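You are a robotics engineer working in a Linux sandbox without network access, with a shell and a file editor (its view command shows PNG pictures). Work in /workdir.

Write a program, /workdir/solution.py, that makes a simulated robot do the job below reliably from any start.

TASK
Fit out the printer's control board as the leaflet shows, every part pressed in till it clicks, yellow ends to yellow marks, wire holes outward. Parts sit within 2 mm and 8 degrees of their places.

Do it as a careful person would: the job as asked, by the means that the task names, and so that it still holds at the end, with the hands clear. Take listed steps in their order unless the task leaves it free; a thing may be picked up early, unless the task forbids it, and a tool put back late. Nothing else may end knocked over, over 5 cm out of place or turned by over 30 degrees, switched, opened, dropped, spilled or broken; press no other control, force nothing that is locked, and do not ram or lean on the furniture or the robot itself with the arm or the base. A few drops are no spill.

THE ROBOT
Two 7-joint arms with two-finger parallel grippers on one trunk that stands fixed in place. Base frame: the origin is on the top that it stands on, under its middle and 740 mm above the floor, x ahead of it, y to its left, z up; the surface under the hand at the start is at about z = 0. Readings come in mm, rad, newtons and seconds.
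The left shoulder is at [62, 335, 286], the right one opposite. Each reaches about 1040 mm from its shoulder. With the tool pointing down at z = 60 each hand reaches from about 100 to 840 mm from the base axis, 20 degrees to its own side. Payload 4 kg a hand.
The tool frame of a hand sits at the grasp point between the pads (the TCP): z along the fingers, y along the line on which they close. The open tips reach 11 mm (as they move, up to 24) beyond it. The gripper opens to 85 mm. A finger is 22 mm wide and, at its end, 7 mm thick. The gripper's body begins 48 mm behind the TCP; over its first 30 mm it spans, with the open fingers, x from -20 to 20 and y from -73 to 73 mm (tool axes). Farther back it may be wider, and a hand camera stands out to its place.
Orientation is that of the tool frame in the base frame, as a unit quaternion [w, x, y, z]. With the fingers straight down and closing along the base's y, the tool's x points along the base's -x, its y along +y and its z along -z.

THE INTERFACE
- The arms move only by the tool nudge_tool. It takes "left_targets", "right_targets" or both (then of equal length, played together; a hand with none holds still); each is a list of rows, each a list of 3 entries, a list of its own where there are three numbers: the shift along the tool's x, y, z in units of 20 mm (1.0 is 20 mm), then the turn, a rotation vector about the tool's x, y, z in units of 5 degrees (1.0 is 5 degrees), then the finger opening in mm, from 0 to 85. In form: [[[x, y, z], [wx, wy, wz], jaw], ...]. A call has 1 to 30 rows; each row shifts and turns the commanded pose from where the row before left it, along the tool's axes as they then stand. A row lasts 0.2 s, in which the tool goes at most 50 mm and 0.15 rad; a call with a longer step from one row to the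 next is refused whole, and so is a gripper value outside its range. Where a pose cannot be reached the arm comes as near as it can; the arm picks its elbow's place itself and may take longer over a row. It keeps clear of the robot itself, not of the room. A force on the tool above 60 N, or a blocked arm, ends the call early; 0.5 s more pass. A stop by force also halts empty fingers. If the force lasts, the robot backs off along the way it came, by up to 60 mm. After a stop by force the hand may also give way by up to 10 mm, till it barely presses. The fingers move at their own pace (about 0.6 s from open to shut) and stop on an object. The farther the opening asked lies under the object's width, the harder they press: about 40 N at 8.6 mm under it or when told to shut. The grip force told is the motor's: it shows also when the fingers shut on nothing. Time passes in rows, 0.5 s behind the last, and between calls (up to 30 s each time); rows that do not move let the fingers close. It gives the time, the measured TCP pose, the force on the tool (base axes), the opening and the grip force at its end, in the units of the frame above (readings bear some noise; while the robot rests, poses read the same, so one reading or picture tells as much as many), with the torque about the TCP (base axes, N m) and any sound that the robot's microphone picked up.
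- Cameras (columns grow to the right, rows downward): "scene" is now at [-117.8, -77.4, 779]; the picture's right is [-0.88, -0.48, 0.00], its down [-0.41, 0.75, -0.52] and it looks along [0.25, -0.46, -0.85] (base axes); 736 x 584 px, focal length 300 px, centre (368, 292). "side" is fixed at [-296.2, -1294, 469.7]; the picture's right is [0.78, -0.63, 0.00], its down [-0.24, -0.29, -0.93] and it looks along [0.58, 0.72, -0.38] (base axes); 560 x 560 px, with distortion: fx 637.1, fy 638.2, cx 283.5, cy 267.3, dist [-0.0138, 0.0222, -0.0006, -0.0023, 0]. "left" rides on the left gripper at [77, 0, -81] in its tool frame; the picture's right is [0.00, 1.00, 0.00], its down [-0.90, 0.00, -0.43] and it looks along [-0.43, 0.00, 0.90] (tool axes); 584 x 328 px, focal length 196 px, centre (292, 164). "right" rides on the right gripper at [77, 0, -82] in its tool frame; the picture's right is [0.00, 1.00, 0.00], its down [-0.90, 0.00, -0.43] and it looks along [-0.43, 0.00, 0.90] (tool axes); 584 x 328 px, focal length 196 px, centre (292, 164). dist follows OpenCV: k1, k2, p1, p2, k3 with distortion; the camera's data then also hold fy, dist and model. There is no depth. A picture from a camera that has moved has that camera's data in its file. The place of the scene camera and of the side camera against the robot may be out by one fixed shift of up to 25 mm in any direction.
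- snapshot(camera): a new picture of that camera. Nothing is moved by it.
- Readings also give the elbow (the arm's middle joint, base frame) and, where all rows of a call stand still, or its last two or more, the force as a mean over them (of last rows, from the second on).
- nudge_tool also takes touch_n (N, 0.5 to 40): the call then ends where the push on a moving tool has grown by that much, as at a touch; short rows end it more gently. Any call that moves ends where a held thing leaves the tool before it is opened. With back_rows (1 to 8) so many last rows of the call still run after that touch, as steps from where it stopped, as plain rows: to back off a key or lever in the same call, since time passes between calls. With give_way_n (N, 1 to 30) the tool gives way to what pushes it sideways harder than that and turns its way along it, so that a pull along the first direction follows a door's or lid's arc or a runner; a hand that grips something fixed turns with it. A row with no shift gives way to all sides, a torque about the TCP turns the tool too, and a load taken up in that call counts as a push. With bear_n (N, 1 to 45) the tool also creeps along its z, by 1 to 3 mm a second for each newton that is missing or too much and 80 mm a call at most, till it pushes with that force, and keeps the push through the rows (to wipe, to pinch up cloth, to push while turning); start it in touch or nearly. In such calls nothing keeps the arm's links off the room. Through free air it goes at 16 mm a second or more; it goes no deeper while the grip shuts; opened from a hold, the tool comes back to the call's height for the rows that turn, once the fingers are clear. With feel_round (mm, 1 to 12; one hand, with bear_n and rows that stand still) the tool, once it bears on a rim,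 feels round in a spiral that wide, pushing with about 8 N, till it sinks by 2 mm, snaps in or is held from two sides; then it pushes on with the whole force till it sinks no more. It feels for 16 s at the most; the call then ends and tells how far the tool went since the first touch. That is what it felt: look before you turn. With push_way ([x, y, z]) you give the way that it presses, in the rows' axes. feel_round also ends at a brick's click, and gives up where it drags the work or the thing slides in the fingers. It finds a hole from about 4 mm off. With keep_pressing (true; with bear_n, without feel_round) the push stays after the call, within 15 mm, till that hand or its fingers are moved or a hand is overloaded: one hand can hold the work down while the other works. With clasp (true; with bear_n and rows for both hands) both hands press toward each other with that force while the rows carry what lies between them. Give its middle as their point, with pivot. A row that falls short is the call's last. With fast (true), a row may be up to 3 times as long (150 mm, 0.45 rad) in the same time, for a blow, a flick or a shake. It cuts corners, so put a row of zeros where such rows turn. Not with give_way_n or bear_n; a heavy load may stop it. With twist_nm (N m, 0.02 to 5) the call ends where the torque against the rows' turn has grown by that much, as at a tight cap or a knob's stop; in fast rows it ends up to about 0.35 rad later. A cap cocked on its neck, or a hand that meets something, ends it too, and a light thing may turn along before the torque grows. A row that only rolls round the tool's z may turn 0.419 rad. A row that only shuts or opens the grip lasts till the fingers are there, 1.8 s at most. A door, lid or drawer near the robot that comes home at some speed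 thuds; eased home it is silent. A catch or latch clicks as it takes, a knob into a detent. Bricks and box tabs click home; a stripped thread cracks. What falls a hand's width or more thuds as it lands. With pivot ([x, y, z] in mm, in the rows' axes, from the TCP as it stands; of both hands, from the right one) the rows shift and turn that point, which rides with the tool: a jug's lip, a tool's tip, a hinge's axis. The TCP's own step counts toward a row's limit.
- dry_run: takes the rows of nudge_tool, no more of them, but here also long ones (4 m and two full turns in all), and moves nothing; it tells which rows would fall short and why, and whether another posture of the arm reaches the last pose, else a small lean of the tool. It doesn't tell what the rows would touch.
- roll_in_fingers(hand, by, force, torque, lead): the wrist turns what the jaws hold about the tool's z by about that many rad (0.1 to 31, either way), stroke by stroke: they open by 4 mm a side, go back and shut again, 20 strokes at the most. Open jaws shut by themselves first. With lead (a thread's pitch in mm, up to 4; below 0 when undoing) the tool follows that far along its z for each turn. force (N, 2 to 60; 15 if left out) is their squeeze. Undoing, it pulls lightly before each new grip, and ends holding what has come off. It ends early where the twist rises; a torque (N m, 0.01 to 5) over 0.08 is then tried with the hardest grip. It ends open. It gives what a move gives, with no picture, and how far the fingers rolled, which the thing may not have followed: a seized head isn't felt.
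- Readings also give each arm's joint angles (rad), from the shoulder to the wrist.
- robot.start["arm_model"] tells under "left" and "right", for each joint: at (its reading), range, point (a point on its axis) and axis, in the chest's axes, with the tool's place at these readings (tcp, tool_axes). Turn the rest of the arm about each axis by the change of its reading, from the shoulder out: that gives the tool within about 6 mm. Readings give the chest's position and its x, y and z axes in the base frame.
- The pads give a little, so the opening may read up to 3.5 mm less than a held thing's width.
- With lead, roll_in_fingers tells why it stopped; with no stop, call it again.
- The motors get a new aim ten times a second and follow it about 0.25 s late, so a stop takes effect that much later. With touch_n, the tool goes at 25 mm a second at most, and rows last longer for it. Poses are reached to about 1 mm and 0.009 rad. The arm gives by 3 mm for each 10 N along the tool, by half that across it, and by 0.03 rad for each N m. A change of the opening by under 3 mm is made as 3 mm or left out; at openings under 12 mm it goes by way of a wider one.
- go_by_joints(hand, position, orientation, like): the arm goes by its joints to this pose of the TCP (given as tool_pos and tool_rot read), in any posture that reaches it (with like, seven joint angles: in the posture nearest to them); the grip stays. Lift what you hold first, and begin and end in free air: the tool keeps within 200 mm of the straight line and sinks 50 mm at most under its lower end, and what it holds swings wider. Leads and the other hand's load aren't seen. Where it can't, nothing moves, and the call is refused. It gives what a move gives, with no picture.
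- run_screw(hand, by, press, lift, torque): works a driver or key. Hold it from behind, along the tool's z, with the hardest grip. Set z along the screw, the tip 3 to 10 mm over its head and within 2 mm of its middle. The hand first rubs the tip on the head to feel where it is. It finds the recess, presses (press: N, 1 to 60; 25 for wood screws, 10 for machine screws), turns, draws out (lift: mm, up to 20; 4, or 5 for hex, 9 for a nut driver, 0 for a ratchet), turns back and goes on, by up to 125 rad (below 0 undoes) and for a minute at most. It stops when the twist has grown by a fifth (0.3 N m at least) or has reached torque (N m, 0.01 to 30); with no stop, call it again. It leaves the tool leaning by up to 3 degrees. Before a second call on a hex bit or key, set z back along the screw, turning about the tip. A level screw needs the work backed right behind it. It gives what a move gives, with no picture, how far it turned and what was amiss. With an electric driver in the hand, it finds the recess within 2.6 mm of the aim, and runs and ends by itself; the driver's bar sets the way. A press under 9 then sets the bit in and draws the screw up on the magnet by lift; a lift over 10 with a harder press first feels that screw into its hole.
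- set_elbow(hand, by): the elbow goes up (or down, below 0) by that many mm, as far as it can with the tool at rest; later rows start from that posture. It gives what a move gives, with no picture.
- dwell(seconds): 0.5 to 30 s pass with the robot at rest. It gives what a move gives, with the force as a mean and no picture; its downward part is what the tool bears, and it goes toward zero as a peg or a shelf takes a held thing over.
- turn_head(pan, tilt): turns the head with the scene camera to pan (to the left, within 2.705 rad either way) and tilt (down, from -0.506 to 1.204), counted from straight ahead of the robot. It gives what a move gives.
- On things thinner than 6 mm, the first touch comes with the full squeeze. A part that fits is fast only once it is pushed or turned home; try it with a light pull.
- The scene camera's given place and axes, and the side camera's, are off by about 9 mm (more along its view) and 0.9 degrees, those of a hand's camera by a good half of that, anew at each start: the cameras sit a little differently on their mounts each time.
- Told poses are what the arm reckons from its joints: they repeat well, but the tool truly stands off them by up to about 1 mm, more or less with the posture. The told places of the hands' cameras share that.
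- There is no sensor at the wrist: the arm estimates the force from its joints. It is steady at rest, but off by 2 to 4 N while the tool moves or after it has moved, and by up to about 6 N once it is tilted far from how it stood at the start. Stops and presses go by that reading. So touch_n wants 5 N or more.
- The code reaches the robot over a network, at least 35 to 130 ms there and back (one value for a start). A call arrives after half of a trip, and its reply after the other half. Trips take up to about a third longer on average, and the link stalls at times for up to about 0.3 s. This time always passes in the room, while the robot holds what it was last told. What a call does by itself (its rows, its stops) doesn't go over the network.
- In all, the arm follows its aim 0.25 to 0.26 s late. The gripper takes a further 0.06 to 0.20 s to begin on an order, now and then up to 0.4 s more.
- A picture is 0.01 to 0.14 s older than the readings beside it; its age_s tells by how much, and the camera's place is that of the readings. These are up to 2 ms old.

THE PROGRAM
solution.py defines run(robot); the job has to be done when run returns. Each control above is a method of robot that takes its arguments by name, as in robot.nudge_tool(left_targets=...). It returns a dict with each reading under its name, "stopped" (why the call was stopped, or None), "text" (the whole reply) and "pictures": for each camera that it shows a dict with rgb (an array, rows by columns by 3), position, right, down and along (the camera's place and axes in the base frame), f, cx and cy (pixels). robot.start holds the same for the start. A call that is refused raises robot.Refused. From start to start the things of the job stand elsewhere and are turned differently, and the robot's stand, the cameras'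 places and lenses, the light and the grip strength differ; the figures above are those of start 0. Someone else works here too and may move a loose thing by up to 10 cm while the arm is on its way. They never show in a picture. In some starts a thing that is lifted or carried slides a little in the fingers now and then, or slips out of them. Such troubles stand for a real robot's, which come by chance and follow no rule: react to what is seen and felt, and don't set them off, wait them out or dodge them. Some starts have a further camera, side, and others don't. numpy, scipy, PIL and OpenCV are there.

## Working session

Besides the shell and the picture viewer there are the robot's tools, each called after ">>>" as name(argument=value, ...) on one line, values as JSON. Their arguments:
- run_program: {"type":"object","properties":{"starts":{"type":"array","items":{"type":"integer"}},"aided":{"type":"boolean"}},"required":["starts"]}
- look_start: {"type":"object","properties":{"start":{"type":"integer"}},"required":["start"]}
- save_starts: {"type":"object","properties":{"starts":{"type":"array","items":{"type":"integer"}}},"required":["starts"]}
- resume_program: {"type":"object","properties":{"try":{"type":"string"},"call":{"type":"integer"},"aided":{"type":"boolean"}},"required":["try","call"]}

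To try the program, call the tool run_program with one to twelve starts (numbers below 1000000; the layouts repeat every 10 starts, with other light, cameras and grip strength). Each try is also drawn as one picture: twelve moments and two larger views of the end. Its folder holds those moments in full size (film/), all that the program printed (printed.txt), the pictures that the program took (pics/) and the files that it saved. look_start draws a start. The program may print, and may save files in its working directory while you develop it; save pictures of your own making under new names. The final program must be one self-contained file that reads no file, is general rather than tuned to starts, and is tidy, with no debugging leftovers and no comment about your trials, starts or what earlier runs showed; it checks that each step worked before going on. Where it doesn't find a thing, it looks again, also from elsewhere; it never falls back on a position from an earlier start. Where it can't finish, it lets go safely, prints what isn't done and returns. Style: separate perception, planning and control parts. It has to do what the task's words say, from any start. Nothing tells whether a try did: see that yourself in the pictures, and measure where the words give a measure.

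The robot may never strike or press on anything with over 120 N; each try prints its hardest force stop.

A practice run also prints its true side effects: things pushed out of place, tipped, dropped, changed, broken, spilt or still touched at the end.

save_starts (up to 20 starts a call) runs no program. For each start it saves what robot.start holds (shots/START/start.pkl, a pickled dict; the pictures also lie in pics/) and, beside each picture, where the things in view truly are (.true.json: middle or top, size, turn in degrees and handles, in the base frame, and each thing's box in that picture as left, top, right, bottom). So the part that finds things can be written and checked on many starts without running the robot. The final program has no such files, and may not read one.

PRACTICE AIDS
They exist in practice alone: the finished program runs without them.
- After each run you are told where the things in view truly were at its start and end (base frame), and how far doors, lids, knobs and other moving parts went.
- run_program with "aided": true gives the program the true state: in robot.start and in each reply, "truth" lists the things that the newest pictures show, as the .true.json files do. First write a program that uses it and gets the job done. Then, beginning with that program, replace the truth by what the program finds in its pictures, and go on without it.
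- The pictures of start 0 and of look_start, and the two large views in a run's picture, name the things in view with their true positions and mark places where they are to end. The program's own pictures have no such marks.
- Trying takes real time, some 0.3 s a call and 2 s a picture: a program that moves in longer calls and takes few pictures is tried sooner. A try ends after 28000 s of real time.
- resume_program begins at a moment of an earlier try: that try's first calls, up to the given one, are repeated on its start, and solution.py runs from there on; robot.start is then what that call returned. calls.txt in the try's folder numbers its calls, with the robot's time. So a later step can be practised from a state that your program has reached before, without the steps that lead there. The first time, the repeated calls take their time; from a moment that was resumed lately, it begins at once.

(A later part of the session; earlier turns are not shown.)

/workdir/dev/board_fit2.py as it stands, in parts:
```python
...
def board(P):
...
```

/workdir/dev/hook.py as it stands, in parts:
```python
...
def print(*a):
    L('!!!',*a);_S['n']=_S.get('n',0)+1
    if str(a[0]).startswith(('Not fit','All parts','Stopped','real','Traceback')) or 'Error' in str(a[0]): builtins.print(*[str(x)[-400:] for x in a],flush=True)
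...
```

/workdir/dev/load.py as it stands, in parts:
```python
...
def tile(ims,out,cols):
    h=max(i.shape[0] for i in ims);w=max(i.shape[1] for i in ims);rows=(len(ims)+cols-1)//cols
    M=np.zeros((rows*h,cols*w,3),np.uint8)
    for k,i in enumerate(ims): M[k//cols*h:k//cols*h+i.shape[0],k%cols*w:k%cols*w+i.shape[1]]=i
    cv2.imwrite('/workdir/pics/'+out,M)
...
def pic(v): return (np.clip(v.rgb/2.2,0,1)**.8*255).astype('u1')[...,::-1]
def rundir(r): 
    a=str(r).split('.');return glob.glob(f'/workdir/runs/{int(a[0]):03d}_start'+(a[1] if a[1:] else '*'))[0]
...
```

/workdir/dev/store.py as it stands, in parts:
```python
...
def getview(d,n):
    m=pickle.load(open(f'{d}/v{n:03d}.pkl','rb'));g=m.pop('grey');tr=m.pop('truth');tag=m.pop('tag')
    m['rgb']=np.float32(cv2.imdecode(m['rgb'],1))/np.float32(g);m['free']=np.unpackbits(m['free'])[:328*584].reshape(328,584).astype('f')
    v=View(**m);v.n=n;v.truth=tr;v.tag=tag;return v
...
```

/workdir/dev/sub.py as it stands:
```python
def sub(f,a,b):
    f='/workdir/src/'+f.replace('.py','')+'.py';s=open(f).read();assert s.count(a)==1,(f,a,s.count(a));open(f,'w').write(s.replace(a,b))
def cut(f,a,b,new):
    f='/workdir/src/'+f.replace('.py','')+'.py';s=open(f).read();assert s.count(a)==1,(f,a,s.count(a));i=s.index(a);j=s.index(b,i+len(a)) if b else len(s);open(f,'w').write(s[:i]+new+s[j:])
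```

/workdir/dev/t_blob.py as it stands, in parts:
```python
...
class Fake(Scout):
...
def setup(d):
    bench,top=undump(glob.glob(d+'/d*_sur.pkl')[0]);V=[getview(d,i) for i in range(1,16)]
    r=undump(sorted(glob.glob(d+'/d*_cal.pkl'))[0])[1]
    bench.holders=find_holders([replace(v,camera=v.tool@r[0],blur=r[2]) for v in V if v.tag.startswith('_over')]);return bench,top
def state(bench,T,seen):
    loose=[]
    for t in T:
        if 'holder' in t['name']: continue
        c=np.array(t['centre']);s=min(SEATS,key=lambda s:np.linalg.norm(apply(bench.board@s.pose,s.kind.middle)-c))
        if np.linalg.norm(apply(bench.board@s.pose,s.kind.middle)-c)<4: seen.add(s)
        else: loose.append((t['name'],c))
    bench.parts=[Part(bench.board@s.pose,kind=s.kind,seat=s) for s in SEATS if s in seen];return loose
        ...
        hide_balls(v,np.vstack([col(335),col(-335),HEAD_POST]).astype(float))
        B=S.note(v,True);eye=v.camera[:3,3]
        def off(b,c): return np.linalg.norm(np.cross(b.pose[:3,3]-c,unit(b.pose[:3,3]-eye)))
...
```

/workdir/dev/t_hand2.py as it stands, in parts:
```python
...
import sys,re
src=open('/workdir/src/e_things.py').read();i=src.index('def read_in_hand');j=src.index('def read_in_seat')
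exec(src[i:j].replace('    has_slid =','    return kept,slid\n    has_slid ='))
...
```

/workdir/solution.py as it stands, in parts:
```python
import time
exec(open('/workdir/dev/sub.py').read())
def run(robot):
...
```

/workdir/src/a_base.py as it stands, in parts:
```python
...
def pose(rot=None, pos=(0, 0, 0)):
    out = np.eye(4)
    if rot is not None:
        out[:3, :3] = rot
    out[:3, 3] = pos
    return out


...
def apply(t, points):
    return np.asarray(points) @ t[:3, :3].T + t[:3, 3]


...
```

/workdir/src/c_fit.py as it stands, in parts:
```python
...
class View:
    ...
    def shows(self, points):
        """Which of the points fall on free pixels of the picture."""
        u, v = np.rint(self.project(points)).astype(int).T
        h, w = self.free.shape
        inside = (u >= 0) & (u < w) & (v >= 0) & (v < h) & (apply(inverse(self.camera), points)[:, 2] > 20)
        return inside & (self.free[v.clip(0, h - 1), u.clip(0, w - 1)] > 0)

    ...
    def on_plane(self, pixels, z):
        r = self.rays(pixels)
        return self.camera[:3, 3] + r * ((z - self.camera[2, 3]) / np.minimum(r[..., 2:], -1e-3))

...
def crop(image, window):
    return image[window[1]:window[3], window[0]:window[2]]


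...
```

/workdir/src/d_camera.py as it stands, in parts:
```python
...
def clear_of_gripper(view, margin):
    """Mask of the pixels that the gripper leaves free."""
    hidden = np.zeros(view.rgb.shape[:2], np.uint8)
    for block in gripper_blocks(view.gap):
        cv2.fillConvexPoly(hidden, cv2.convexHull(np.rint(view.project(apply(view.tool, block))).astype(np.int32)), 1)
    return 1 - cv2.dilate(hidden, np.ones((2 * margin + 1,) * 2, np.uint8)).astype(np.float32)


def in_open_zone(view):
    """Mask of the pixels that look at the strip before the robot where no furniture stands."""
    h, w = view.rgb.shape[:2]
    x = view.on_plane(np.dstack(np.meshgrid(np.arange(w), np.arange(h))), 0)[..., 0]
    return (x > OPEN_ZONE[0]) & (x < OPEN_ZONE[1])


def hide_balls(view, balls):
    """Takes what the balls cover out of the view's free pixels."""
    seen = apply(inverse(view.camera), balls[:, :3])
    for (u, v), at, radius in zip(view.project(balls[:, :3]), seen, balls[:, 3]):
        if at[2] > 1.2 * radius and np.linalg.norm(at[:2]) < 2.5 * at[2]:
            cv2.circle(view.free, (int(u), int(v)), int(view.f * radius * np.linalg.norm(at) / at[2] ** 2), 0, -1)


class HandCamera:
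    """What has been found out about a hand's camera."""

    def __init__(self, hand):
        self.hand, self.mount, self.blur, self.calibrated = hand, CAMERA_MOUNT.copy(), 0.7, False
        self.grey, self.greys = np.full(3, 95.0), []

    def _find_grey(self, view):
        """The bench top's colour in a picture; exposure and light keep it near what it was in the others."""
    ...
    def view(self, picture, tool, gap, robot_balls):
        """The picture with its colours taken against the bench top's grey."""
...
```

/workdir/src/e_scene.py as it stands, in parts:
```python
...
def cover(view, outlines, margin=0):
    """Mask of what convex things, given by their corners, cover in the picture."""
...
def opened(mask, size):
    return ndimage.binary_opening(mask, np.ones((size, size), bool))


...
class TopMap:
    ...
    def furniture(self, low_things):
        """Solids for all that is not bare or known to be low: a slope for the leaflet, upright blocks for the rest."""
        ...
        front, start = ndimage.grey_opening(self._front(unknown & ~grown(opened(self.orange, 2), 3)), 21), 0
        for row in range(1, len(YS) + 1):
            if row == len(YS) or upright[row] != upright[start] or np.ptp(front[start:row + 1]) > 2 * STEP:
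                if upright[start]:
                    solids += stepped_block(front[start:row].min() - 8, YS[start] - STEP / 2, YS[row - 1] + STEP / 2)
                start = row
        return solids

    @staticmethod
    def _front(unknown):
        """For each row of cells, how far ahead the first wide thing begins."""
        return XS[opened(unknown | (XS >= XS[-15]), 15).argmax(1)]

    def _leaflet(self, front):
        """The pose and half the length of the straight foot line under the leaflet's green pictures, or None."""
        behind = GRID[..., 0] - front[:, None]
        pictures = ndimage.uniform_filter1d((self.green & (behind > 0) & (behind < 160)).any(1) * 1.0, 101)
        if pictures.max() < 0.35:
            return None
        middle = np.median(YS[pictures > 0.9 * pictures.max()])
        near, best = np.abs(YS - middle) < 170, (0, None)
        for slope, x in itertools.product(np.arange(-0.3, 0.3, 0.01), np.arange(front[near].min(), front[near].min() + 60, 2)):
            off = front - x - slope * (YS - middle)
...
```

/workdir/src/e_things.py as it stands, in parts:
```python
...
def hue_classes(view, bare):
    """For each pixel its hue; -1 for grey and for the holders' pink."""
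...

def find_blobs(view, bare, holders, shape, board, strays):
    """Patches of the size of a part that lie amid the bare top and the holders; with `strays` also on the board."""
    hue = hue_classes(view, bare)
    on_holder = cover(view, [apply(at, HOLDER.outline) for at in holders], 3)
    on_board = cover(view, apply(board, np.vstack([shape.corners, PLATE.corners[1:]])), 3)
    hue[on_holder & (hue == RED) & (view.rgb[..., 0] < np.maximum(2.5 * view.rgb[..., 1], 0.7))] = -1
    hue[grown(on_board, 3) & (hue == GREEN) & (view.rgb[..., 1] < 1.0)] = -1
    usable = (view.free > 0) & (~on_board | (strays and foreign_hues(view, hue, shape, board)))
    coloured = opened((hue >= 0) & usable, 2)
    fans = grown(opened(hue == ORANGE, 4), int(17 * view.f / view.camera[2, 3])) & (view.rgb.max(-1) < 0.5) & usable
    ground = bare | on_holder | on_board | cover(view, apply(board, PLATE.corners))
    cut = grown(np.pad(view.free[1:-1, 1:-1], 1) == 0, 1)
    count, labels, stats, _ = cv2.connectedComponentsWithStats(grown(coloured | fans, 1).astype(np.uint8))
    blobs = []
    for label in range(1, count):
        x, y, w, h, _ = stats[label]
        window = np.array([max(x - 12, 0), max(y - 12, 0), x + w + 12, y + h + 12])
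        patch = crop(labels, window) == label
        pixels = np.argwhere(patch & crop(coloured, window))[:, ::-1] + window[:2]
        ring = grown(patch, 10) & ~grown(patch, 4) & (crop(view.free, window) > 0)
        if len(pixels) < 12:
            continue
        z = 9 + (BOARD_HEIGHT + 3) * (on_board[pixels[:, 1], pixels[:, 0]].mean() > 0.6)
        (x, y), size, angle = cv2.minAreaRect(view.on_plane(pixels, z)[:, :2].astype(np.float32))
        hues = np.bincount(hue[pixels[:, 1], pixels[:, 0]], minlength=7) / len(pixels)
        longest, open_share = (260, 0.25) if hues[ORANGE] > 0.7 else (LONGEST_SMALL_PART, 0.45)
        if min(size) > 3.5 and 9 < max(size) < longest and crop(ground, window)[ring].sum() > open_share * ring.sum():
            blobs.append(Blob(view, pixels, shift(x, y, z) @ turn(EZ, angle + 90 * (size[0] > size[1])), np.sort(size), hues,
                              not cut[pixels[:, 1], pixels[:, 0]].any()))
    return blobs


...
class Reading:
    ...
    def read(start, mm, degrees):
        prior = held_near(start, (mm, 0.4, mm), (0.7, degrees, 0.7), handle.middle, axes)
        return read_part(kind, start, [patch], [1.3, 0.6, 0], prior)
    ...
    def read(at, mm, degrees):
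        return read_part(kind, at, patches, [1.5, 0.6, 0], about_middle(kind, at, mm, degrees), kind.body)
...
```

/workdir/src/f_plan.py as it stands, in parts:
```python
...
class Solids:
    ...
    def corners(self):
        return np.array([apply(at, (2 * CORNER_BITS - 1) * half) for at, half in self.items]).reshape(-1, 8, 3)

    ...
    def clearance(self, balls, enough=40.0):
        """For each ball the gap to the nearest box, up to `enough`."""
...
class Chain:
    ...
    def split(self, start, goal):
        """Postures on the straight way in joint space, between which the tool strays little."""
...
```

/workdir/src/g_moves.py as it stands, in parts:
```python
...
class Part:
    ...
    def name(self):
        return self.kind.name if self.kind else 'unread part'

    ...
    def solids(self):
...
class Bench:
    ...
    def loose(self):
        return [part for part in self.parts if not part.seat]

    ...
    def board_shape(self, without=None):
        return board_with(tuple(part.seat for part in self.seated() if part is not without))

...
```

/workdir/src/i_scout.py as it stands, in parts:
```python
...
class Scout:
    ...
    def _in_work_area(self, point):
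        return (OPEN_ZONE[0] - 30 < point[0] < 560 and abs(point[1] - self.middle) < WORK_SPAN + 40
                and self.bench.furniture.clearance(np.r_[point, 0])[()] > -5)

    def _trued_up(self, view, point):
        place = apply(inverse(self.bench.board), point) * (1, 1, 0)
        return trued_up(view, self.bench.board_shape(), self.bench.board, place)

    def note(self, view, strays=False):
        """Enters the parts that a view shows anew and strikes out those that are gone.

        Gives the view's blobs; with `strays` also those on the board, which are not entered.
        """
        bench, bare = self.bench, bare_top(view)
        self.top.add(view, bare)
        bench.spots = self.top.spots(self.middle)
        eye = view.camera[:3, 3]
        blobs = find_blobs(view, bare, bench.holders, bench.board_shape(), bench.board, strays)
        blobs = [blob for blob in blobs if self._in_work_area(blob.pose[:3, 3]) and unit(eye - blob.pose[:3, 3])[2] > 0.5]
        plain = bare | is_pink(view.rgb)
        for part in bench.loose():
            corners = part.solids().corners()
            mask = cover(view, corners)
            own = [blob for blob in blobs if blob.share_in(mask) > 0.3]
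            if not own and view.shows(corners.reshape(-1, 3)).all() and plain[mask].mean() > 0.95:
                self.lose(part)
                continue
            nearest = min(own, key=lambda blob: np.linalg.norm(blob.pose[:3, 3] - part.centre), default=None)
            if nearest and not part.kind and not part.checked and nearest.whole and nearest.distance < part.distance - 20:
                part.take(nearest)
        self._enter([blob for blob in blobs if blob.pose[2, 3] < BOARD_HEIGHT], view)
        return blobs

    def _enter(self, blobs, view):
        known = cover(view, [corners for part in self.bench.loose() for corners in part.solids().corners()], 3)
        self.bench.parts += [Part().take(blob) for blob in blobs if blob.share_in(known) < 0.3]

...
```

```bash
cd /workdir; cat > /tmp/e.py <<'EOF'
exec(open('/workdir/dev/sub.py').read())
cut('d_camera','def hide_balls','class HandCamera','''def hide_balls(view, balls):
    """Takes what the balls cover out of the view's free pixels."""
    rays = view.rays(all_pixels(view))
    rays /= np.linalg.norm(rays, axis=-1, keepdims=True)
    for *centre, radius in balls - np.r_[view.camera[:3, 3], 0]:
        view.free[rays @ centre > np.sqrt(max(np.dot(centre, centre) - radius ** 2, 900))] = 0


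''')
sub('d_camera','''def in_open_zone(view):
    """Mask of the pixels that look at the strip before the robot where no furniture stands."""
    h, w = view.rgb.shape[:2]
    x = view.on_plane(np.dstack(np.meshgrid(np.arange(w), np.arange(h))), 0)[..., 0]
''','''def all_pixels(view):
    return np.dstack(np.meshgrid(*map(np.arange, view.rgb.shape[1::-1])))


def in_open_zone(view):
    """Mask of the pixels that look at the strip before the robot where no furniture stands."""
    x = view.on_plane(all_pixels(view), 0)[..., 0]
''')
sub('e_things','''def find_blobs(view, bare, holders, shape, board, strays):
    """Patches of the size of a part that lie amid the bare top and the holders; with `strays` also on the board."""
    hue = hue_classes(view, bare)
''','''def paper(view, white):
    """Mask of the white areas that are too large for a part."""
    labels, _ = ndimage.label(opened(white, 3))
    large = [label for label in np.flatnonzero(np.bincount(labels.ravel()) > 60)[1:]
             if np.ptp(view.on_plane(np.argwhere(labels == label)[:, ::-1], 9), axis=0).max() > 55]
    return ndimage.binary_propagation(np.isin(labels, large), mask=white)


def find_blobs(view, bare, holders, shape, board, read, strays):
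    """Patches of the size of a part that lie amid the bare top and the holders; with `strays` also on the board.

    `read` masks the parts that are known already, so that one which touches them shows by itself.
    """
    hue = hue_classes(view, bare)
    hue[paper(view, (hue == WHITE) & (view.free > 0) & ~cover(view, [apply(board, shape.outline)], 3))] = -1
''')
sub('e_things',"usable = (view.free > 0) & (~on_board","usable = (view.free > 0) & ~read & (~on_board")
sub('e_things',"ground = bare | on_holder | on_board |","ground = bare | read | on_holder | on_board |")
sub('e_things',"""        longest, open_share = (260, 0.25) if hues[ORANGE] > 0.7 else (LONGEST_SMALL_PART, 0.45)
        if min(size) > 3.5 and 9 < max(size) < longest and crop(ground, window)[ring].sum() > open_share * ring.sum():""","""        longest = 260 if hues[ORANGE] > 0.7 else LONGEST_SMALL_PART
        if min(size) > 3.5 and 9 < max(size) < longest and crop(ground, window)[ring].sum() > 0.27 * ring.sum():""")
sub('i_scout',"""        return (OPEN_ZONE[0] - 30 < point[0] < 560 and abs(point[1] - self.middle) < WORK_SPAN + 40
                and self.bench.furniture.clearance(np.r_[point, 0])[()] > -5)""","""        return (XS[1] < point[0] < 560 and abs(point[1] - self.middle) < WORK_SPAN + 40
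                and self.bench.furniture.clearance(np.r_[point, 0])[()] > -15)""")
sub('i_scout',"""        blobs = find_blobs(view, bare, bench.holders, bench.board_shape(), bench.board, strays)
""","""        read = self._cover(view, [part for part in bench.loose() if part.kind])
        blobs = find_blobs(view, bare, bench.holders, bench.board_shape(), bench.board, read, strays)
""")
sub('i_scout',"""    def _enter(self, blobs, view):
        known = cover(view, [corners for part in self.bench.loose() for corners in part.solids().corners()], 3)
""","""    @staticmethod
    def _cover(view, parts):
        return cover(view, [corners for part in parts for corners in part.solids().corners()], 3)

    def _enter(self, blobs, view):
        known = self._cover(view, self.bench.loose())
""")
EOF
python3 /tmp/e.py; cd dev; nproc; sed -i 's/B=S.note(v,True);eye/B=S.note(S._trued_up(v,bench.board[:3,3]) if v.shows(bench.board[:3,3][None]).all() else v,True);eye/' t_blob.py; time python3 t_blob.py '019_*' 3
```

```text
2
20 30/30 ghosts [5, 5] views 21 
      440,-240W:2@44 -120,-600W:1@56 200,-560BG:1@89 -120,-520W:1@142 0,-320W:1@152 200,-600BG:1@196 280,-440BO:1@207
21 62/63 ghosts [6, 18] views 42 
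      160,-560BG:4@30 360,-1000W:2@33 160,-640BG:2@39 160,-520BG:2@74 160,-480BG:2@74 200,-560BG:2@77 360,-920W:2@77
22 163/170 ghosts [8, 71] views 87 
      200,-240BG:14@37 200,-280BG:12@37 240,-240BG:10@83 280,-240BG:7@103 240,-200BG:6@175 280,-200BG:4@83 160,-280BO:4@118
23 32/32 ghosts [4, 21] views 23 
      0,-320W:3@88 280,-120BG:2@131 200,-120BG:2@153 160,-120BO:1@25 240,-200BB:1@131 240,-160BB:1@131 240,-120BB:1@131
24 87/87 ghosts [6, 94] views 107 
      200,-120BG:15@62 200,-240BG:12@131 240,-120BG:12@131 200,-160BG:10@82 200,-280BG:7@131 280,-120BG:6@164 200,-200BG:5@167
25 102/112 ghosts [18, 81] views 121 extrud(290, -870)0/8
      160,-600BG:11@104 160,-560BG:10@104 160,-480BG:10@104 160,-640BG:7@104 120,-640BG:6@110 0,-320W:6@161 160,-520BG:5@104
26 42/44 ghosts [2, 18] views 23 
      160,-560BG:3@91 160,-600BG:3@91 200,-520BG:2@56 160,-640BG:2@94 80,-560BW:1@26 200,-560BG:1@56 200,-480BG:1@56
27 153/158 ghosts [11, 59] views 101 
      200,-200BG:6@87 200,-120BG:6@142 200,-240BG:5@87 240,-240BG:5@139 280,-240BB:4@70 160,-200BG:4@139 240,-120BG:4@142
28 49/49 ghosts [5, 7] views 22 
      240,-200BB:2@185 -120,-200W:1@41 200,-160BG:1@74 40,-320W:1@80 240,-200BG:1@92 280,-120BG:1@139 280,-320BG:1@142
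29 221/250 ghosts [36, 204] views 158 steppe(60, -30)10/18 blade (40, -260)19/32
      200,-200BG:25@184 200,-240BG:21@169 280,-120BG:20@59 240,-120BG:18@59 200,-280BG:17@95 200,-120BG:14@220 240,-160BG:11@59
[941. 995. 101. 578.]
real	6m51.045s
user	5m26.009s
sys	0m24.195s
```

```bash
cd /workdir/dev; cat > bv.py <<'EOF'
# bv.py 19.24:131,62 19.22:171 : blobs drawn in views
import sys
from t_blob import *
ims=[]
for a in sys.argv[1:]:
    r,vs=a.split(':');d=rundir(r);bench,top=setup(d);S=Fake(bench,top);seen=set();want=[int(x) for x in vs.split(',')]
    for f in sorted(glob.glob(d+'/v*.pkl'))[14:]:
        i=int(f[-7:-4]);m=pickle.load(open(f,'rb'));loose=state(bench,m['truth'],seen)
        if i not in want: continue
        v=getview(d,i);v.free=clear_of_gripper(v,3);col=lambda y:[(62,y,z,47) for z in range(0,150,21)]+[(62,y,z,58) for z in (185,235,286)]
        hide_balls(v,np.vstack([col(335),col(-335),HEAD_POST]).astype(float))
        if v.shows(bench.board[:3,3][None]).all(): v=S._trued_up(v,bench.board[:3,3])
        B=S.note(v,True);im=np.ascontiguousarray(pic(v));im[v.free==0]//=2;im=cv2.resize(im,None,fx=1.5,fy=1.5,interpolation=cv2.INTER_CUBIC)
        for b in B:
            cv2.polylines(im,[(cv2.convexHull(b.pixels.astype(np.int32))*1.5).astype(np.int32)],True,(255,0,255),1)
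            print(r,i,m['tag'],b.pose[:3,3].round(),b.size.round(),(b.hues*100).round().astype(int),v.rgb[b.pixels[:,1],b.pixels[:,0]].mean(0),max(KINDS,key=b.likeness).name[:8],round(max(map(b.likeness,KINDS)),2))
        ims.append(im)
tile(ims,'m.png',2)
EOF
python3 bv.py 19.24:131 19.29:184 19.22:171,236; grep -n "'green'\|'board'\|green" ../src/b_*.py | head
```

```text
19.24 131 _views<_any_views [ 201. -254.   38.] [ 8. 21.] [  0   0   0 100   0   0   0] [0.49 1.03 0.74] narrow t 0.98
19.24 131 _views<_any_views [ 209. -220.   38.] [25. 37.] [  0   0   0 100   0   0   0] [0.56 1.07 0.78] narrow t 0.98
19.24 131 _views<_any_views [ 194. -137.   38.] [ 6. 11.] [  0   0   0 100   0   0   0] [0.55 1.03 0.78] narrow t 0.98
19.24 131 _views<_any_views [215. -94.  38.] [12. 29.] [  0   0   0 100   0   0   0] [0.49 1.03 0.76] narrow t 0.98
19.24 131 _views<_any_views [258. -91.  38.] [ 5. 13.] [  0   0   0 100   0   0   0] [0.53 1.03 0.76] narrow t 0.98
19.24 131 _views<_any_views [ 359. -190.    9.] [28. 31.] [  0 100   0   0   0   0   0] [1.79 1.02 0.57] fan brid 0.98
19.24 131 _views<_any_views [ 362. -289.    9.] [16. 33.] [  0   0   0 100   0   0   0] [0.78 1.42 0.84] narrow t 0.98
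19.29 184 _views<_any_views [ -88. -107.    9.] [20. 36.] [  0   0   0   0   0   0 100] [1.65 1.78 1.99] relay 0.98
19.29 184 _views<_any_views [ 68. -26.   9.] [11. 24.] [ 4 20  0  0 76  0  0] [0.29 0.33 0.51] radio mo 0.87
19.29 184 _views<_any_views [305.  69.   9.] [16. 34.] [  0   0   0 100   0   0   0] [0.8  1.32 0.8 ] narrow t 0.98
19.29 184 _views<_any_views [ -86. -163.    9.] [13. 14.] [  0   0   0   0   0   0 100] [1.64 1.78 2.  ] relay 0.98
19.29 184 _views<_any_views [347.   5.   9.] [15. 26.] [ 0  0  0  0 94  0  6] [0.91 1.1  1.74] 15 A fus 1.0
19.29 184 _views<_any_views [  54. -263.    9.] [23. 42.] [ 0  3 55  0 35  0  8] [1.28 1.25 1.21] radio mo 0.88
19.29 184 _views<_any_views [ 219. -189.   38.] [ 9. 10.] [  0   0   0 100   0   0   0] [0.48 1.03 0.73] narrow t 0.98
19.29 184 _views<_any_views [ 218. -229.   38.] [ 4. 10.] [  0   0   0 100   0   0   0] [0.51 1.04 0.74] narrow t 0.98
19.29 184 _views<_any_views [ 357. -186.    9.] [19. 25.] [  0   0   0 100   0   0   0] [0.72 1.3  0.75] narrow t 0.98
19.29 184 _views<_any_views [ 243. -344.    9.] [ 7. 27.] [ 0  0  0  0 98  2  0] [0.25 0.33 0.62] 15 A fus 0.94
19.22 171 _views<_any_views [ 252. -204.   38.] [19. 45.] [  0   0   0 100   0   0   0] [0.66 1.17 0.89] narrow t 0.98
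19.22 171 _views<_any_views [ 245. -292.   38.] [14. 21.] [ 0  1  3  0 78 17  0] [0.45 0.72 1.52] stepper  0.94
19.22 171 _views<_any_views [ 258. -290.   38.] [ 9. 19.] [ 0  4 96  0  0  0  0] [0.66 0.55 0.26] 20 A fus 0.97
19.22 171 _views<_any_views [ 260. -219.   38.] [ 6. 13.] [  0   0   0 100   0   0   0] [0.55 1.03 0.75] narrow t 0.98
19.22 171 _views<_any_views [ 297. -208.   38.] [12. 28.] [  0   0   0 100   0   0   0] [0.85 1.19 0.85] narrow t 0.98
19.22 171 _views<_any_views [ 345. -486.    9.] [ 50. 168.] [ 3 97  0  0  0  0  0] [1.81 0.99 0.56] fan brid 0.99
19.22 171 _views<_any_views [ 382. -181.    9.] [13. 27.] [  0   0   0 100   0   0   0] [1.14 2.1  1.31] narrow t 0.98
19.22 236 _views<_any_views [ 252. -206.   38.] [23. 46.] [  0   0   0 100   0   0   0] [0.66 1.17 0.9 ] narrow t 0.98
19.22 236 _views<_any_views [ 245. -292.   38.] [14. 21.] [ 0  1  3  0 79 18  0] [0.47 0.75 1.58] stepper  0.93
19.22 236 _views<_any_views [ 258. -289.   38.] [ 8. 20.] [ 0  4 96  0  0  0  0] [0.67 0.56 0.27] 20 A fus 0.97
19.22 236 _views<_any_views [ 298. -212.   38.] [ 7. 20.] [  0   0   0 100   0   0   0] [0.8  1.16 0.84] narrow t 0.98
19.22 236 _views<_any_views [ 345. -485.    9.] [ 50. 166.] [ 3 97  0  0  0  0  0] [1.81 0.99 0.58] fan brid 0.99
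19.22 236 _views<_any_views [ 381. -181.    9.] [13. 27.] [  0   0   0 100   0   0   0] [1.13 2.07 1.31] narrow t 0.98
../src/b_shapes.py:23:    'green': ((0.8, 1.55, 0.8), 0.35, 1.3, 0.4),
../src/b_things.py:68:    for y, colour, width in ((-62, 'green', 13.3), (-22, 'green', 13.3), (22, 'orange', 23.4), (66, 'orange', 23.4)):
../src/b_things.py:162:NARROW = terminal_kind('narrow terminal block', 'green', 2)
```

View /workdir/pics/m.png

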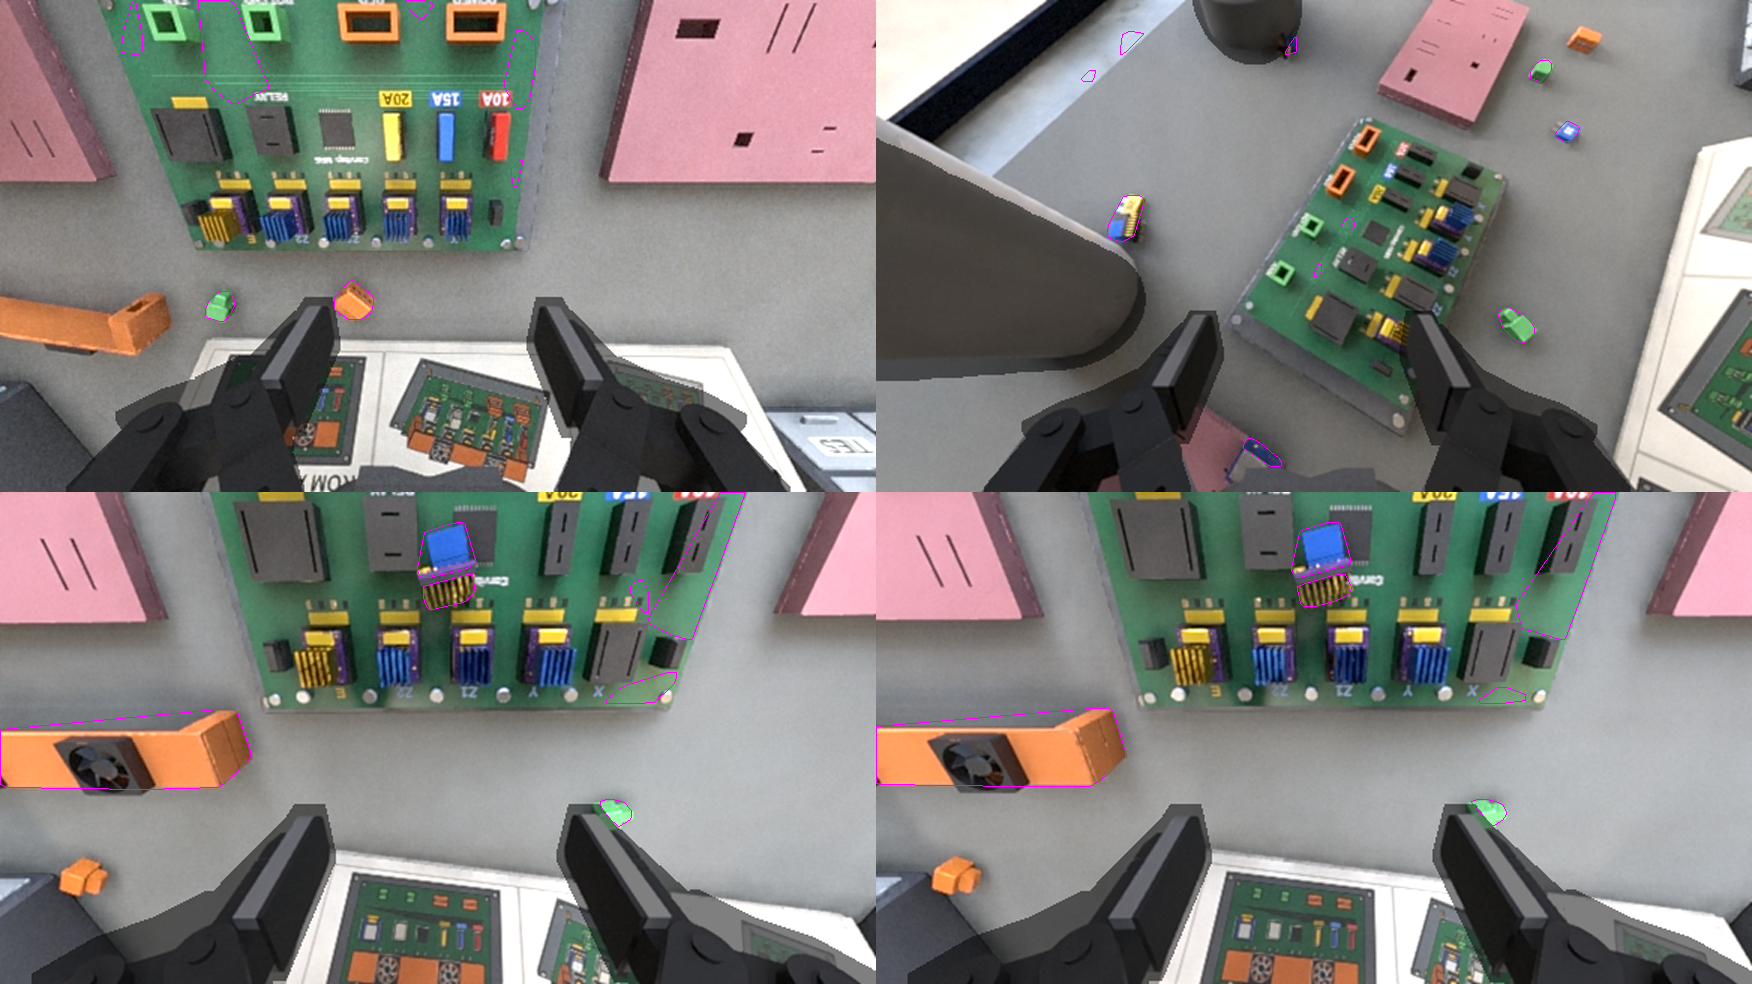

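```bash
cd /workdir; grep -n "view 17[01]\|view 236" runs/019_start22/log.txt; n=$(grep -n "view 171 " runs/019_start22/log.txt | cut -d: -f1); sed -n "$((n-12)),$((n+50))p" runs/019_start22/log.txt | cut -c1-190 | grep -v "^    #"
```

```text
869:   view 170 _views<_any_views
871:   view 171 _views<_any_views
1170:   view 236 _views<_any_views
   view 166 _views<_any_views
  BOARD 166 [ 0.1  0.2 -0.1  0.  -0.1  0. ] 0.3s
   view 167 _views<_any_views
   view 168 _views<_any_views
   view 169 _views<_any_views
   view 170 _views<_any_views
   view 171 _views<_any_views
   view 172 _views<_any_views
  BOARD 172 [-0.1  0.4 -0.2 -0.  -0.1  0. ] 0.5s
   view 173 _views<_any_views
   view 174 _views<_any_views
   view 175 _views<_any_views
   view 176 _views<_any_views
   view 177 _views<_any_views
   view 178 _views<_any_views
  BOARD 178 [ 0.1  0.4 -0.  -0.   0.   0. ] 0.2s
   view 179 _views<_any_views
   view 180 _views<_any_views
   view 181 _views<_any_views
   view 182 _views<_any_views
   view 183 _views<_any_views
```

```bash
cd /workdir; cat src/j_work.py
```

```text
# ======================================================================================
# Control: picking, laying down and pressing in
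# ======================================================================================

PROBE_FORCE, FEEL_FORCE, PRESS_FORCES = 15.0, 18.0, (34.0, 34.0, 40.0)


def clicked(reply):
    return 'snap' in str(reply.get('heard'))


class Handling:
    """Carries out one move of one part; here with a rough hold, after which the part has to be read anew."""

    def __init__(self, crew, scout, part, move):
        self.crew, self.scout, self.bench = crew, scout, crew.bench
        self.part, self.move, self.kind, self.handle = part, move, part.kind, move.grasp.handle
        self.arm = crew.arms[move.hand]
        self.picked_at = None

    def carry_out(self):
        try:
            self._reach()
            self._take()
            self._bring()
        except MISHAPS:
            if self.arm.load is not None:
                self._put_back()
            if self.part not in self.bench.parts:
                self.scout.lost_at += [self.picked_at[:3, 3], self.arm.tool[:3, 3]]
            raise

    def _go(self, tool):
        self.crew.go(self.arm.hand, tool)

    def _reach(self):
        """Brings the open fingers to just before the part."""
        if not self.scout.calibrate(self.arm.hand):
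            raise Trouble(f'the {self.arm.hand} camera could not be brought over the board')
        self.crew.park(other_hand(self.arm.hand))
        self.arm.open_to(self.handle.width + 2 * self.move.opening)
        self._go(hover_over(self.part.pose @ self.move.grasp.tool))

    def _get_round(self):
        tool = self.part.pose @ self.move.grasp.tool
        steps = ((3, 26), (2, 20), (1, 14), (0.5, 9), (0, 5), (0, 2), (0, 0))
        if self.arm.feel_along([shift(0, 0, up) @ tool @ shift(0, 0, -back) for up, back in steps], 11) > 3.5:
            self._let_go_where_it_lies('the fingers did not get round')

    def _take(self):
        self._get_round()
        self.arm.grip(0)
        if self.arm.gap < 3:
            self._let_go_where_it_lies('the fingers closed beside')
        self._lift(np.array([(*apply(inverse(self.arm.tool), self.part.centre), 18)]))

    def _lift(self, load):
        self.bench.parts.remove(self.part)
        self.arm.load, self.picked_at = load, self.arm.tool
        for way in way_up(self.part, replace(self.bench, holders=[]).clutter()):
            self.arm.line(shift(way) @ self.arm.tool, 10)

    def _let_go_where_it_lies(self, why):
        self.arm.open_to(max(self.arm.gap, self.handle.width + 2 * self.move.opening))
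        self.arm.draw_back(hover_over(self.arm.tool))
        self.part.forget()
        raise Trouble(f'{why} the {self.part.name}')

    def _bring(self):
        self._lay_down(self.move.end @ inverse(self.move.start) @ self.picked_at, 0.0)

    def _lay_down(self, tool, floor):
        """Lowers the hand to about this pose, till the part rests at the floor's height, and lets go."""
        self._go(shift(0, 0, 25) @ tool)
        self._lower(tool)
        self.part.pose = tool @ inverse(self.picked_at) @ self.part.pose
        self.bench.parts.append(self.part)
        self._release(self.move.opening)
        self.part.forget()

    def _lower(self, tool):
        self.arm.feel_along([shift(0, 0, z) @ tool for z in (17, 13, 10, 7, 4.5, 2.5, 1, 0, -0.5)], 10)

    def _put_back(self):
        """Lays the part down where it was taken, or failing that right under the hand."""
        with contextlib.suppress(Trouble):
            self._lay_down(self.picked_at, self.part.hull[:, 2].min())
        with contextlib.suppress(Trouble):
            if self.arm.load is not None:
                self.arm.let_go()
        self.part.forget()

    def _release(self, opening, about=None):
        """Opens the fingers and draws them back; if a pose is given, from evenly round a part that stands there."""
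        arm = self.arm
        arm.open_to(max(12.0, self.handle.width + 2 * opening))
        aside = 0 if about is None else apply(inverse(arm.tool) @ about, self.handle.middle)[1]
        if abs(aside) > 0.8:
            arm.line(arm.tool @ shift(0, np.clip(aside, -2.5, 2.5), 0))
        arm.draw_back(hover_over(arm.tool))


class FineHandling(Handling):
    """A move by one of the part's handles, in which its pose is kept track of: to a new rest, or into its seat."""

    held = None

    def _look(self):
        return self.crew.look(self.arm.hand)

    def _tool_for(self, at, height=0.0):
        """The tool pose that has the held part so high over a pose."""
        return shift(0, 0, height) @ at @ inverse(self.held)

    def _confirm(self, least):
        """Refines the lying part's pose from a new view."""
        reading = confirm(self.kind, self.part.pose, self._look(), self.bench.scenery(self.part))
        if reading.explained < least or not same_pose(self.kind, reading.pose, self.part.pose, 4, 10):
            return False
        self.part.pose = reading.pose
        return True

    def _take(self):
        arm, part = self.arm, self.part
        if not self._confirm(0.2):
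            part.forget()
            raise Trouble(f'the {self.kind.name} no longer lies as it was seen')
        self._get_round()
        self._confirm(0.2)
        tool = part.pose @ self.move.grasp.tool
        if apart(arm.tool, tool)[0] > 0.7 and not arm.readings['stopped']:
            arm.line(tool, 2, touch_n=10)
        self.held = self._squared(inverse(arm.tool) @ part.pose)
        arm.grip(self.handle.width)
        if not -3.6 < arm.gap - self.handle.width < 1.8:
            self._let_go_where_it_lies('the fingers did not close rightly on')
        self._lift(placed(self.kind.balls(), self.held))

    def _squared(self, held):
        """The part's pose in the tool once the pads have closed on its handle."""
        middle, axis = apply(held, self.handle.middle), held[:3, self.handle.axis]
        square = pose(Rotation.align_vectors([np.sign(axis[1]) * EY], [axis])[0].as_matrix())
        return shift(middle * (1, 0, 1)) @ square @ shift(-middle) @ held

    def _read_hold(self):
        """Looks how the part sits in the fingers; tells whether it was seen there."""
        reading = read_in_hand(self.kind, self.handle, self.held, self._look())
        if reading.explained > GOOD_READING:
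            self.held, self.arm.load = reading.pose, placed(self.kind.balls(), reading.pose)
        return reading.explained > GOOD_READING

    def _bring(self):
        if self.move.seat:
            self._insert()
        else:
            self._lay_down(self._tool_for(self.move.end), 0.0)

    def _lay_down(self, tool, floor):
        self._go(shift(0, 0, 25) @ tool)
        if not self.kind.pale:
            self._read_hold()
        self._lower(shift(0, 0, max(floor - apply(tool @ self.held, self.kind.hull)[:, 2].min(), -0.8)) @ tool)
        flat = resting(self.kind, self.arm.tool @ self.held, [0.0], 15)
        self.part.pose = self.arm.tool @ self.held if flat is None else flat
        self.bench.parts.append(self.part)
        self._release(self.move.opening)
        if flat is None or not self.part.sure or not self._confirm(GOOD_READING):
            self.part.forget()

    def _insert(self):
        arm = self.arm
        self._check_hold()
        goal = self._aim()
        free = arm.force
        home = self._press_home(goal, min(len(self.part.failures), 2))
        if not home:
            arm.ease(free)
            arm.draw_back(shift(0, 0, 32) @ arm.tool)
            raise Trouble(f'the {self.kind.name} did not click in')
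        clutter, arm.load = self.bench.clutter(), None
        self.part.pose, self.part.seat, self.part.checked = self.move.end, self.move.seat, False
        self.bench.parts.append(self.part)
        arm.ease(free)
        self._release(release_opening(arm.tool, self.handle.width, clutter), goal)

    def _check_hold(self):
        """Shows the held part to the camera against plain ground, and makes sure that it can still be seated so."""
        arm, middle = self.arm, apply(self.held, self.kind.middle)
        poses = (tool for ground in self.bench.backdrops(self.kind) for tool in itertools.islice(
            showing_poses(self.crew.motion(arm.hand), arm.camera.mount, self._tool_for(self.move.end, 60), middle, ground), 0, 8, 4))
        for tool in poses:
            with contextlib.suppress(NoWay):
                self._go(tool)
                if self._read_hold():
                    break
        if not has_room(self._tool_for(self.move.end), self.handle.width, self.bench.clutter(), -1.0):
            raise Trouble(f'the {self.kind.name} has slid too far in the fingers')

    def _aim(self):
        """Brings the part to just over its seat, as the camera shows the board; gives the seat's pose."""
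        arm, travel, board = self.arm, self.kind.travel, self.bench.board
        in_board, goal = inverse(board) @ self.move.end, self.move.end
        self._go(self._tool_for(goal, travel + 24))
        for heights in ((19, 14, 10, 7), (5,)):
            view = self._look()
            view = without(view, Solids.of(self.kind.shape, view.tool @ self.held).corners(), 4)
            goal = locate_board(self.bench.board_shape(), board, view, np.array(self.move.seat.place)) @ in_board
            arm.feel_along([self._tool_for(goal, travel + z) for z in heights], 11)
        for z in (3.2, 1.5):
            if not arm.readings['stopped']:
                arm.line(self._tool_for(goal, travel + z), touch_n=11)
        return goal

    def _offset(self, goal):
        """How far the part is beside its seat, and how far its pins are in."""
        x, y, z = (inverse(goal) @ self.arm.tool @ self.held)[:3, 3]
        return np.hypot(x, y), self.kind.travel - z

    def _press_home(self, goal, attempt):
        """Presses lightly, feels for the holes if the pins stand on the rim, and presses hard only once they are in."""
        arm = self.arm
        if self._offset(goal)[1] < -3.5:
            return False
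        if clicked(arm.press(PROBE_FORCE, 4)):
            return True
        aside, depth = self._offset(goal)
        if aside < 3 and -2.5 < depth < 1.7 and clicked(arm.press(FEEL_FORCE, 3, feel_round=2 + 0.5 * attempt)):
            return True
        aside, depth = self._offset(goal)
        if aside > 1.9 + 0.5 * attempt or not 1.3 - 0.4 * attempt < depth < self.kind.travel + 3:
            return False
        return clicked(arm.press(PRESS_FORCES[attempt], max(self.kind.travel - depth, 1)))


# ======================================================================================
# The job
# ======================================================================================

class Job:
    """Fills the board's seats in the leaflet's order."""

    PATIENCE = 24

    def __init__(self, robot):
        self.bench = Bench(stepped_block(OPEN_ZONE[1] + 5, -2000, 2000))
        self.crew = Crew(robot, self.bench)
        self.scout = Scout(self.crew, self.bench, robot.start['pictures']['scene'])
        self.spent = dict.fromkeys(leaflet_seats(), 0)

    def work(self):
        self.scout.survey()
        shoulder = self.crew.arms[self.scout.main].chain.shoulder
        order = sorted(self.spent, key=lambda seat: (seat.step, abs(apply(self.bench.board, seat.place)[1] - shoulder[1])))
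        self.spent = dict.fromkeys(order, 0)
        while seat := self._next_seat():
            self.spent[seat] += 1
            try:
                self._next_move(seat)
            except MISHAPS as trouble:
                print(f'{seat.label}: {trouble}')
                self.spent[seat] += self.PATIENCE // 2 if isinstance(trouble, NotFound) else 2

    def _next_seat(self):
        """The first open seat, once the finished steps have been looked over; all of them if a part was heard to pop out."""
        popped, self.crew.sounds[:] = 'pop' in ''.join(self.crew.sounds), []
        for part in self.bench.seated():
            part.checked &= not popped
        while True:
            seat = next((seat for seat, spent in self.spent.items() if spent < self.PATIENCE and not self.bench.is_filled(seat)), None)
            due = [part for part in self.bench.seated() if not part.checked and (popped or not seat or part.seat.step != seat.step)]
            if not due:
                return seat
            self.scout.check_seats([part for part in due if part.seat.step == due[0].seat.step])

    def _planner(self, planner, part, *more):
        motions = {hand: self.crew.motion(hand, True) for hand in HANDS}
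        costs = {hand: np.inf if hand in self.scout.blind else 1.2 * (hand != self.scout.main) + (not arm.camera.calibrated)
                 for hand, arm in self.crew.arms.items()}
        return planner(self.bench, motions, costs, part, *more)

    def _next_move(self, seat):
        part, goal = self.scout.find(seat.kind), self.bench.board @ seat.pose
        if part.kind and same_pose(seat.kind, part.pose, goal, 1.2, 5):
            part.pose, part.seat, part.checked = goal, seat, False
            return
        part, move = self._choose_move(part, seat)
        try:
            (Handling if move.rough else FineHandling)(self.crew, self.scout, part, move).carry_out()
        except MISHAPS:
            part.failures.append(move)
            raise

    def _choose_move(self, part, seat):
        """The part's next move; if it offers no hold, that of a neighbour that may be in its way."""
        def gap(other):
            return other.solids().clearance(np.r_[part.centre, 0], 999)[()]
        neighbours = sorted((other for other in self.bench.loose() if other is not part and gap(other) < 110), key=gap)
        move = self._own_move(part, seat, False)
        for other in neighbours[:3]:
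            if not move and not other.checked and other in self.bench.parts:
                self.scout.inspect(other)
        move = move or part in self.bench.parts and self._own_move(part, seat, True)
        if move:
            return part, move
        for other in neighbours:
            if other.kind and other.checked and other in self.bench.parts:
                move = self._planner(MovePlanner, other, next(own for own in self.spent if own.kind is other.kind)).move_aside()
                if move:
                    return other, move
        part.forget()
        part.failures.append(None)
        raise Trouble(f'no grasp was found for the {seat.kind.name}')

    def _own_move(self, part, seat, or_rough):
        """A move by a handle; a rough one first where the part is hard to read or to take where it lies."""
        def fine():
            return self._planner(MovePlanner, part, seat).next_move() if part.kind is seat.kind else None

        def rough():
            return None if part.long else self._planner(ShiftPlanner, part).next_move()
        failed_here = sum(move is not None and apart(move.start, part.pose)[0] < 20 for move in part.failures)
        cramped = self.bench.clutter(part).clearance(np.r_[part.centre, 0])[()] < 25
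        if not part.kind or failed_here % 3 == 2 or (cramped and not part.sure and not failed_here):
            return rough() or fine()
        return fine() or (rough() if or_rough else None)

    def finish(self):
        """Takes both hands clear and tells what is left undone."""
        self.crew.parked.clear()
        for hand, arm in self.crew.arms.items():
            with contextlib.suppress(*MISHAPS):
                if arm.load is not None:
                    arm.let_go()
                self.crew.park(hand)
        undone = [f'{seat.label} ({seat.kind.name})' for seat in self.spent if not self.bench.is_filled(seat)]
        print('Not fitted: ' + ', '.join(undone) if undone else 'All parts are fitted.')


def run(robot):
    job = Job(robot)
    try:
        job.work()
    except MISHAPS as trouble:
        print(f'Stopped: {trouble}')
    finally:
        job.finish()
```

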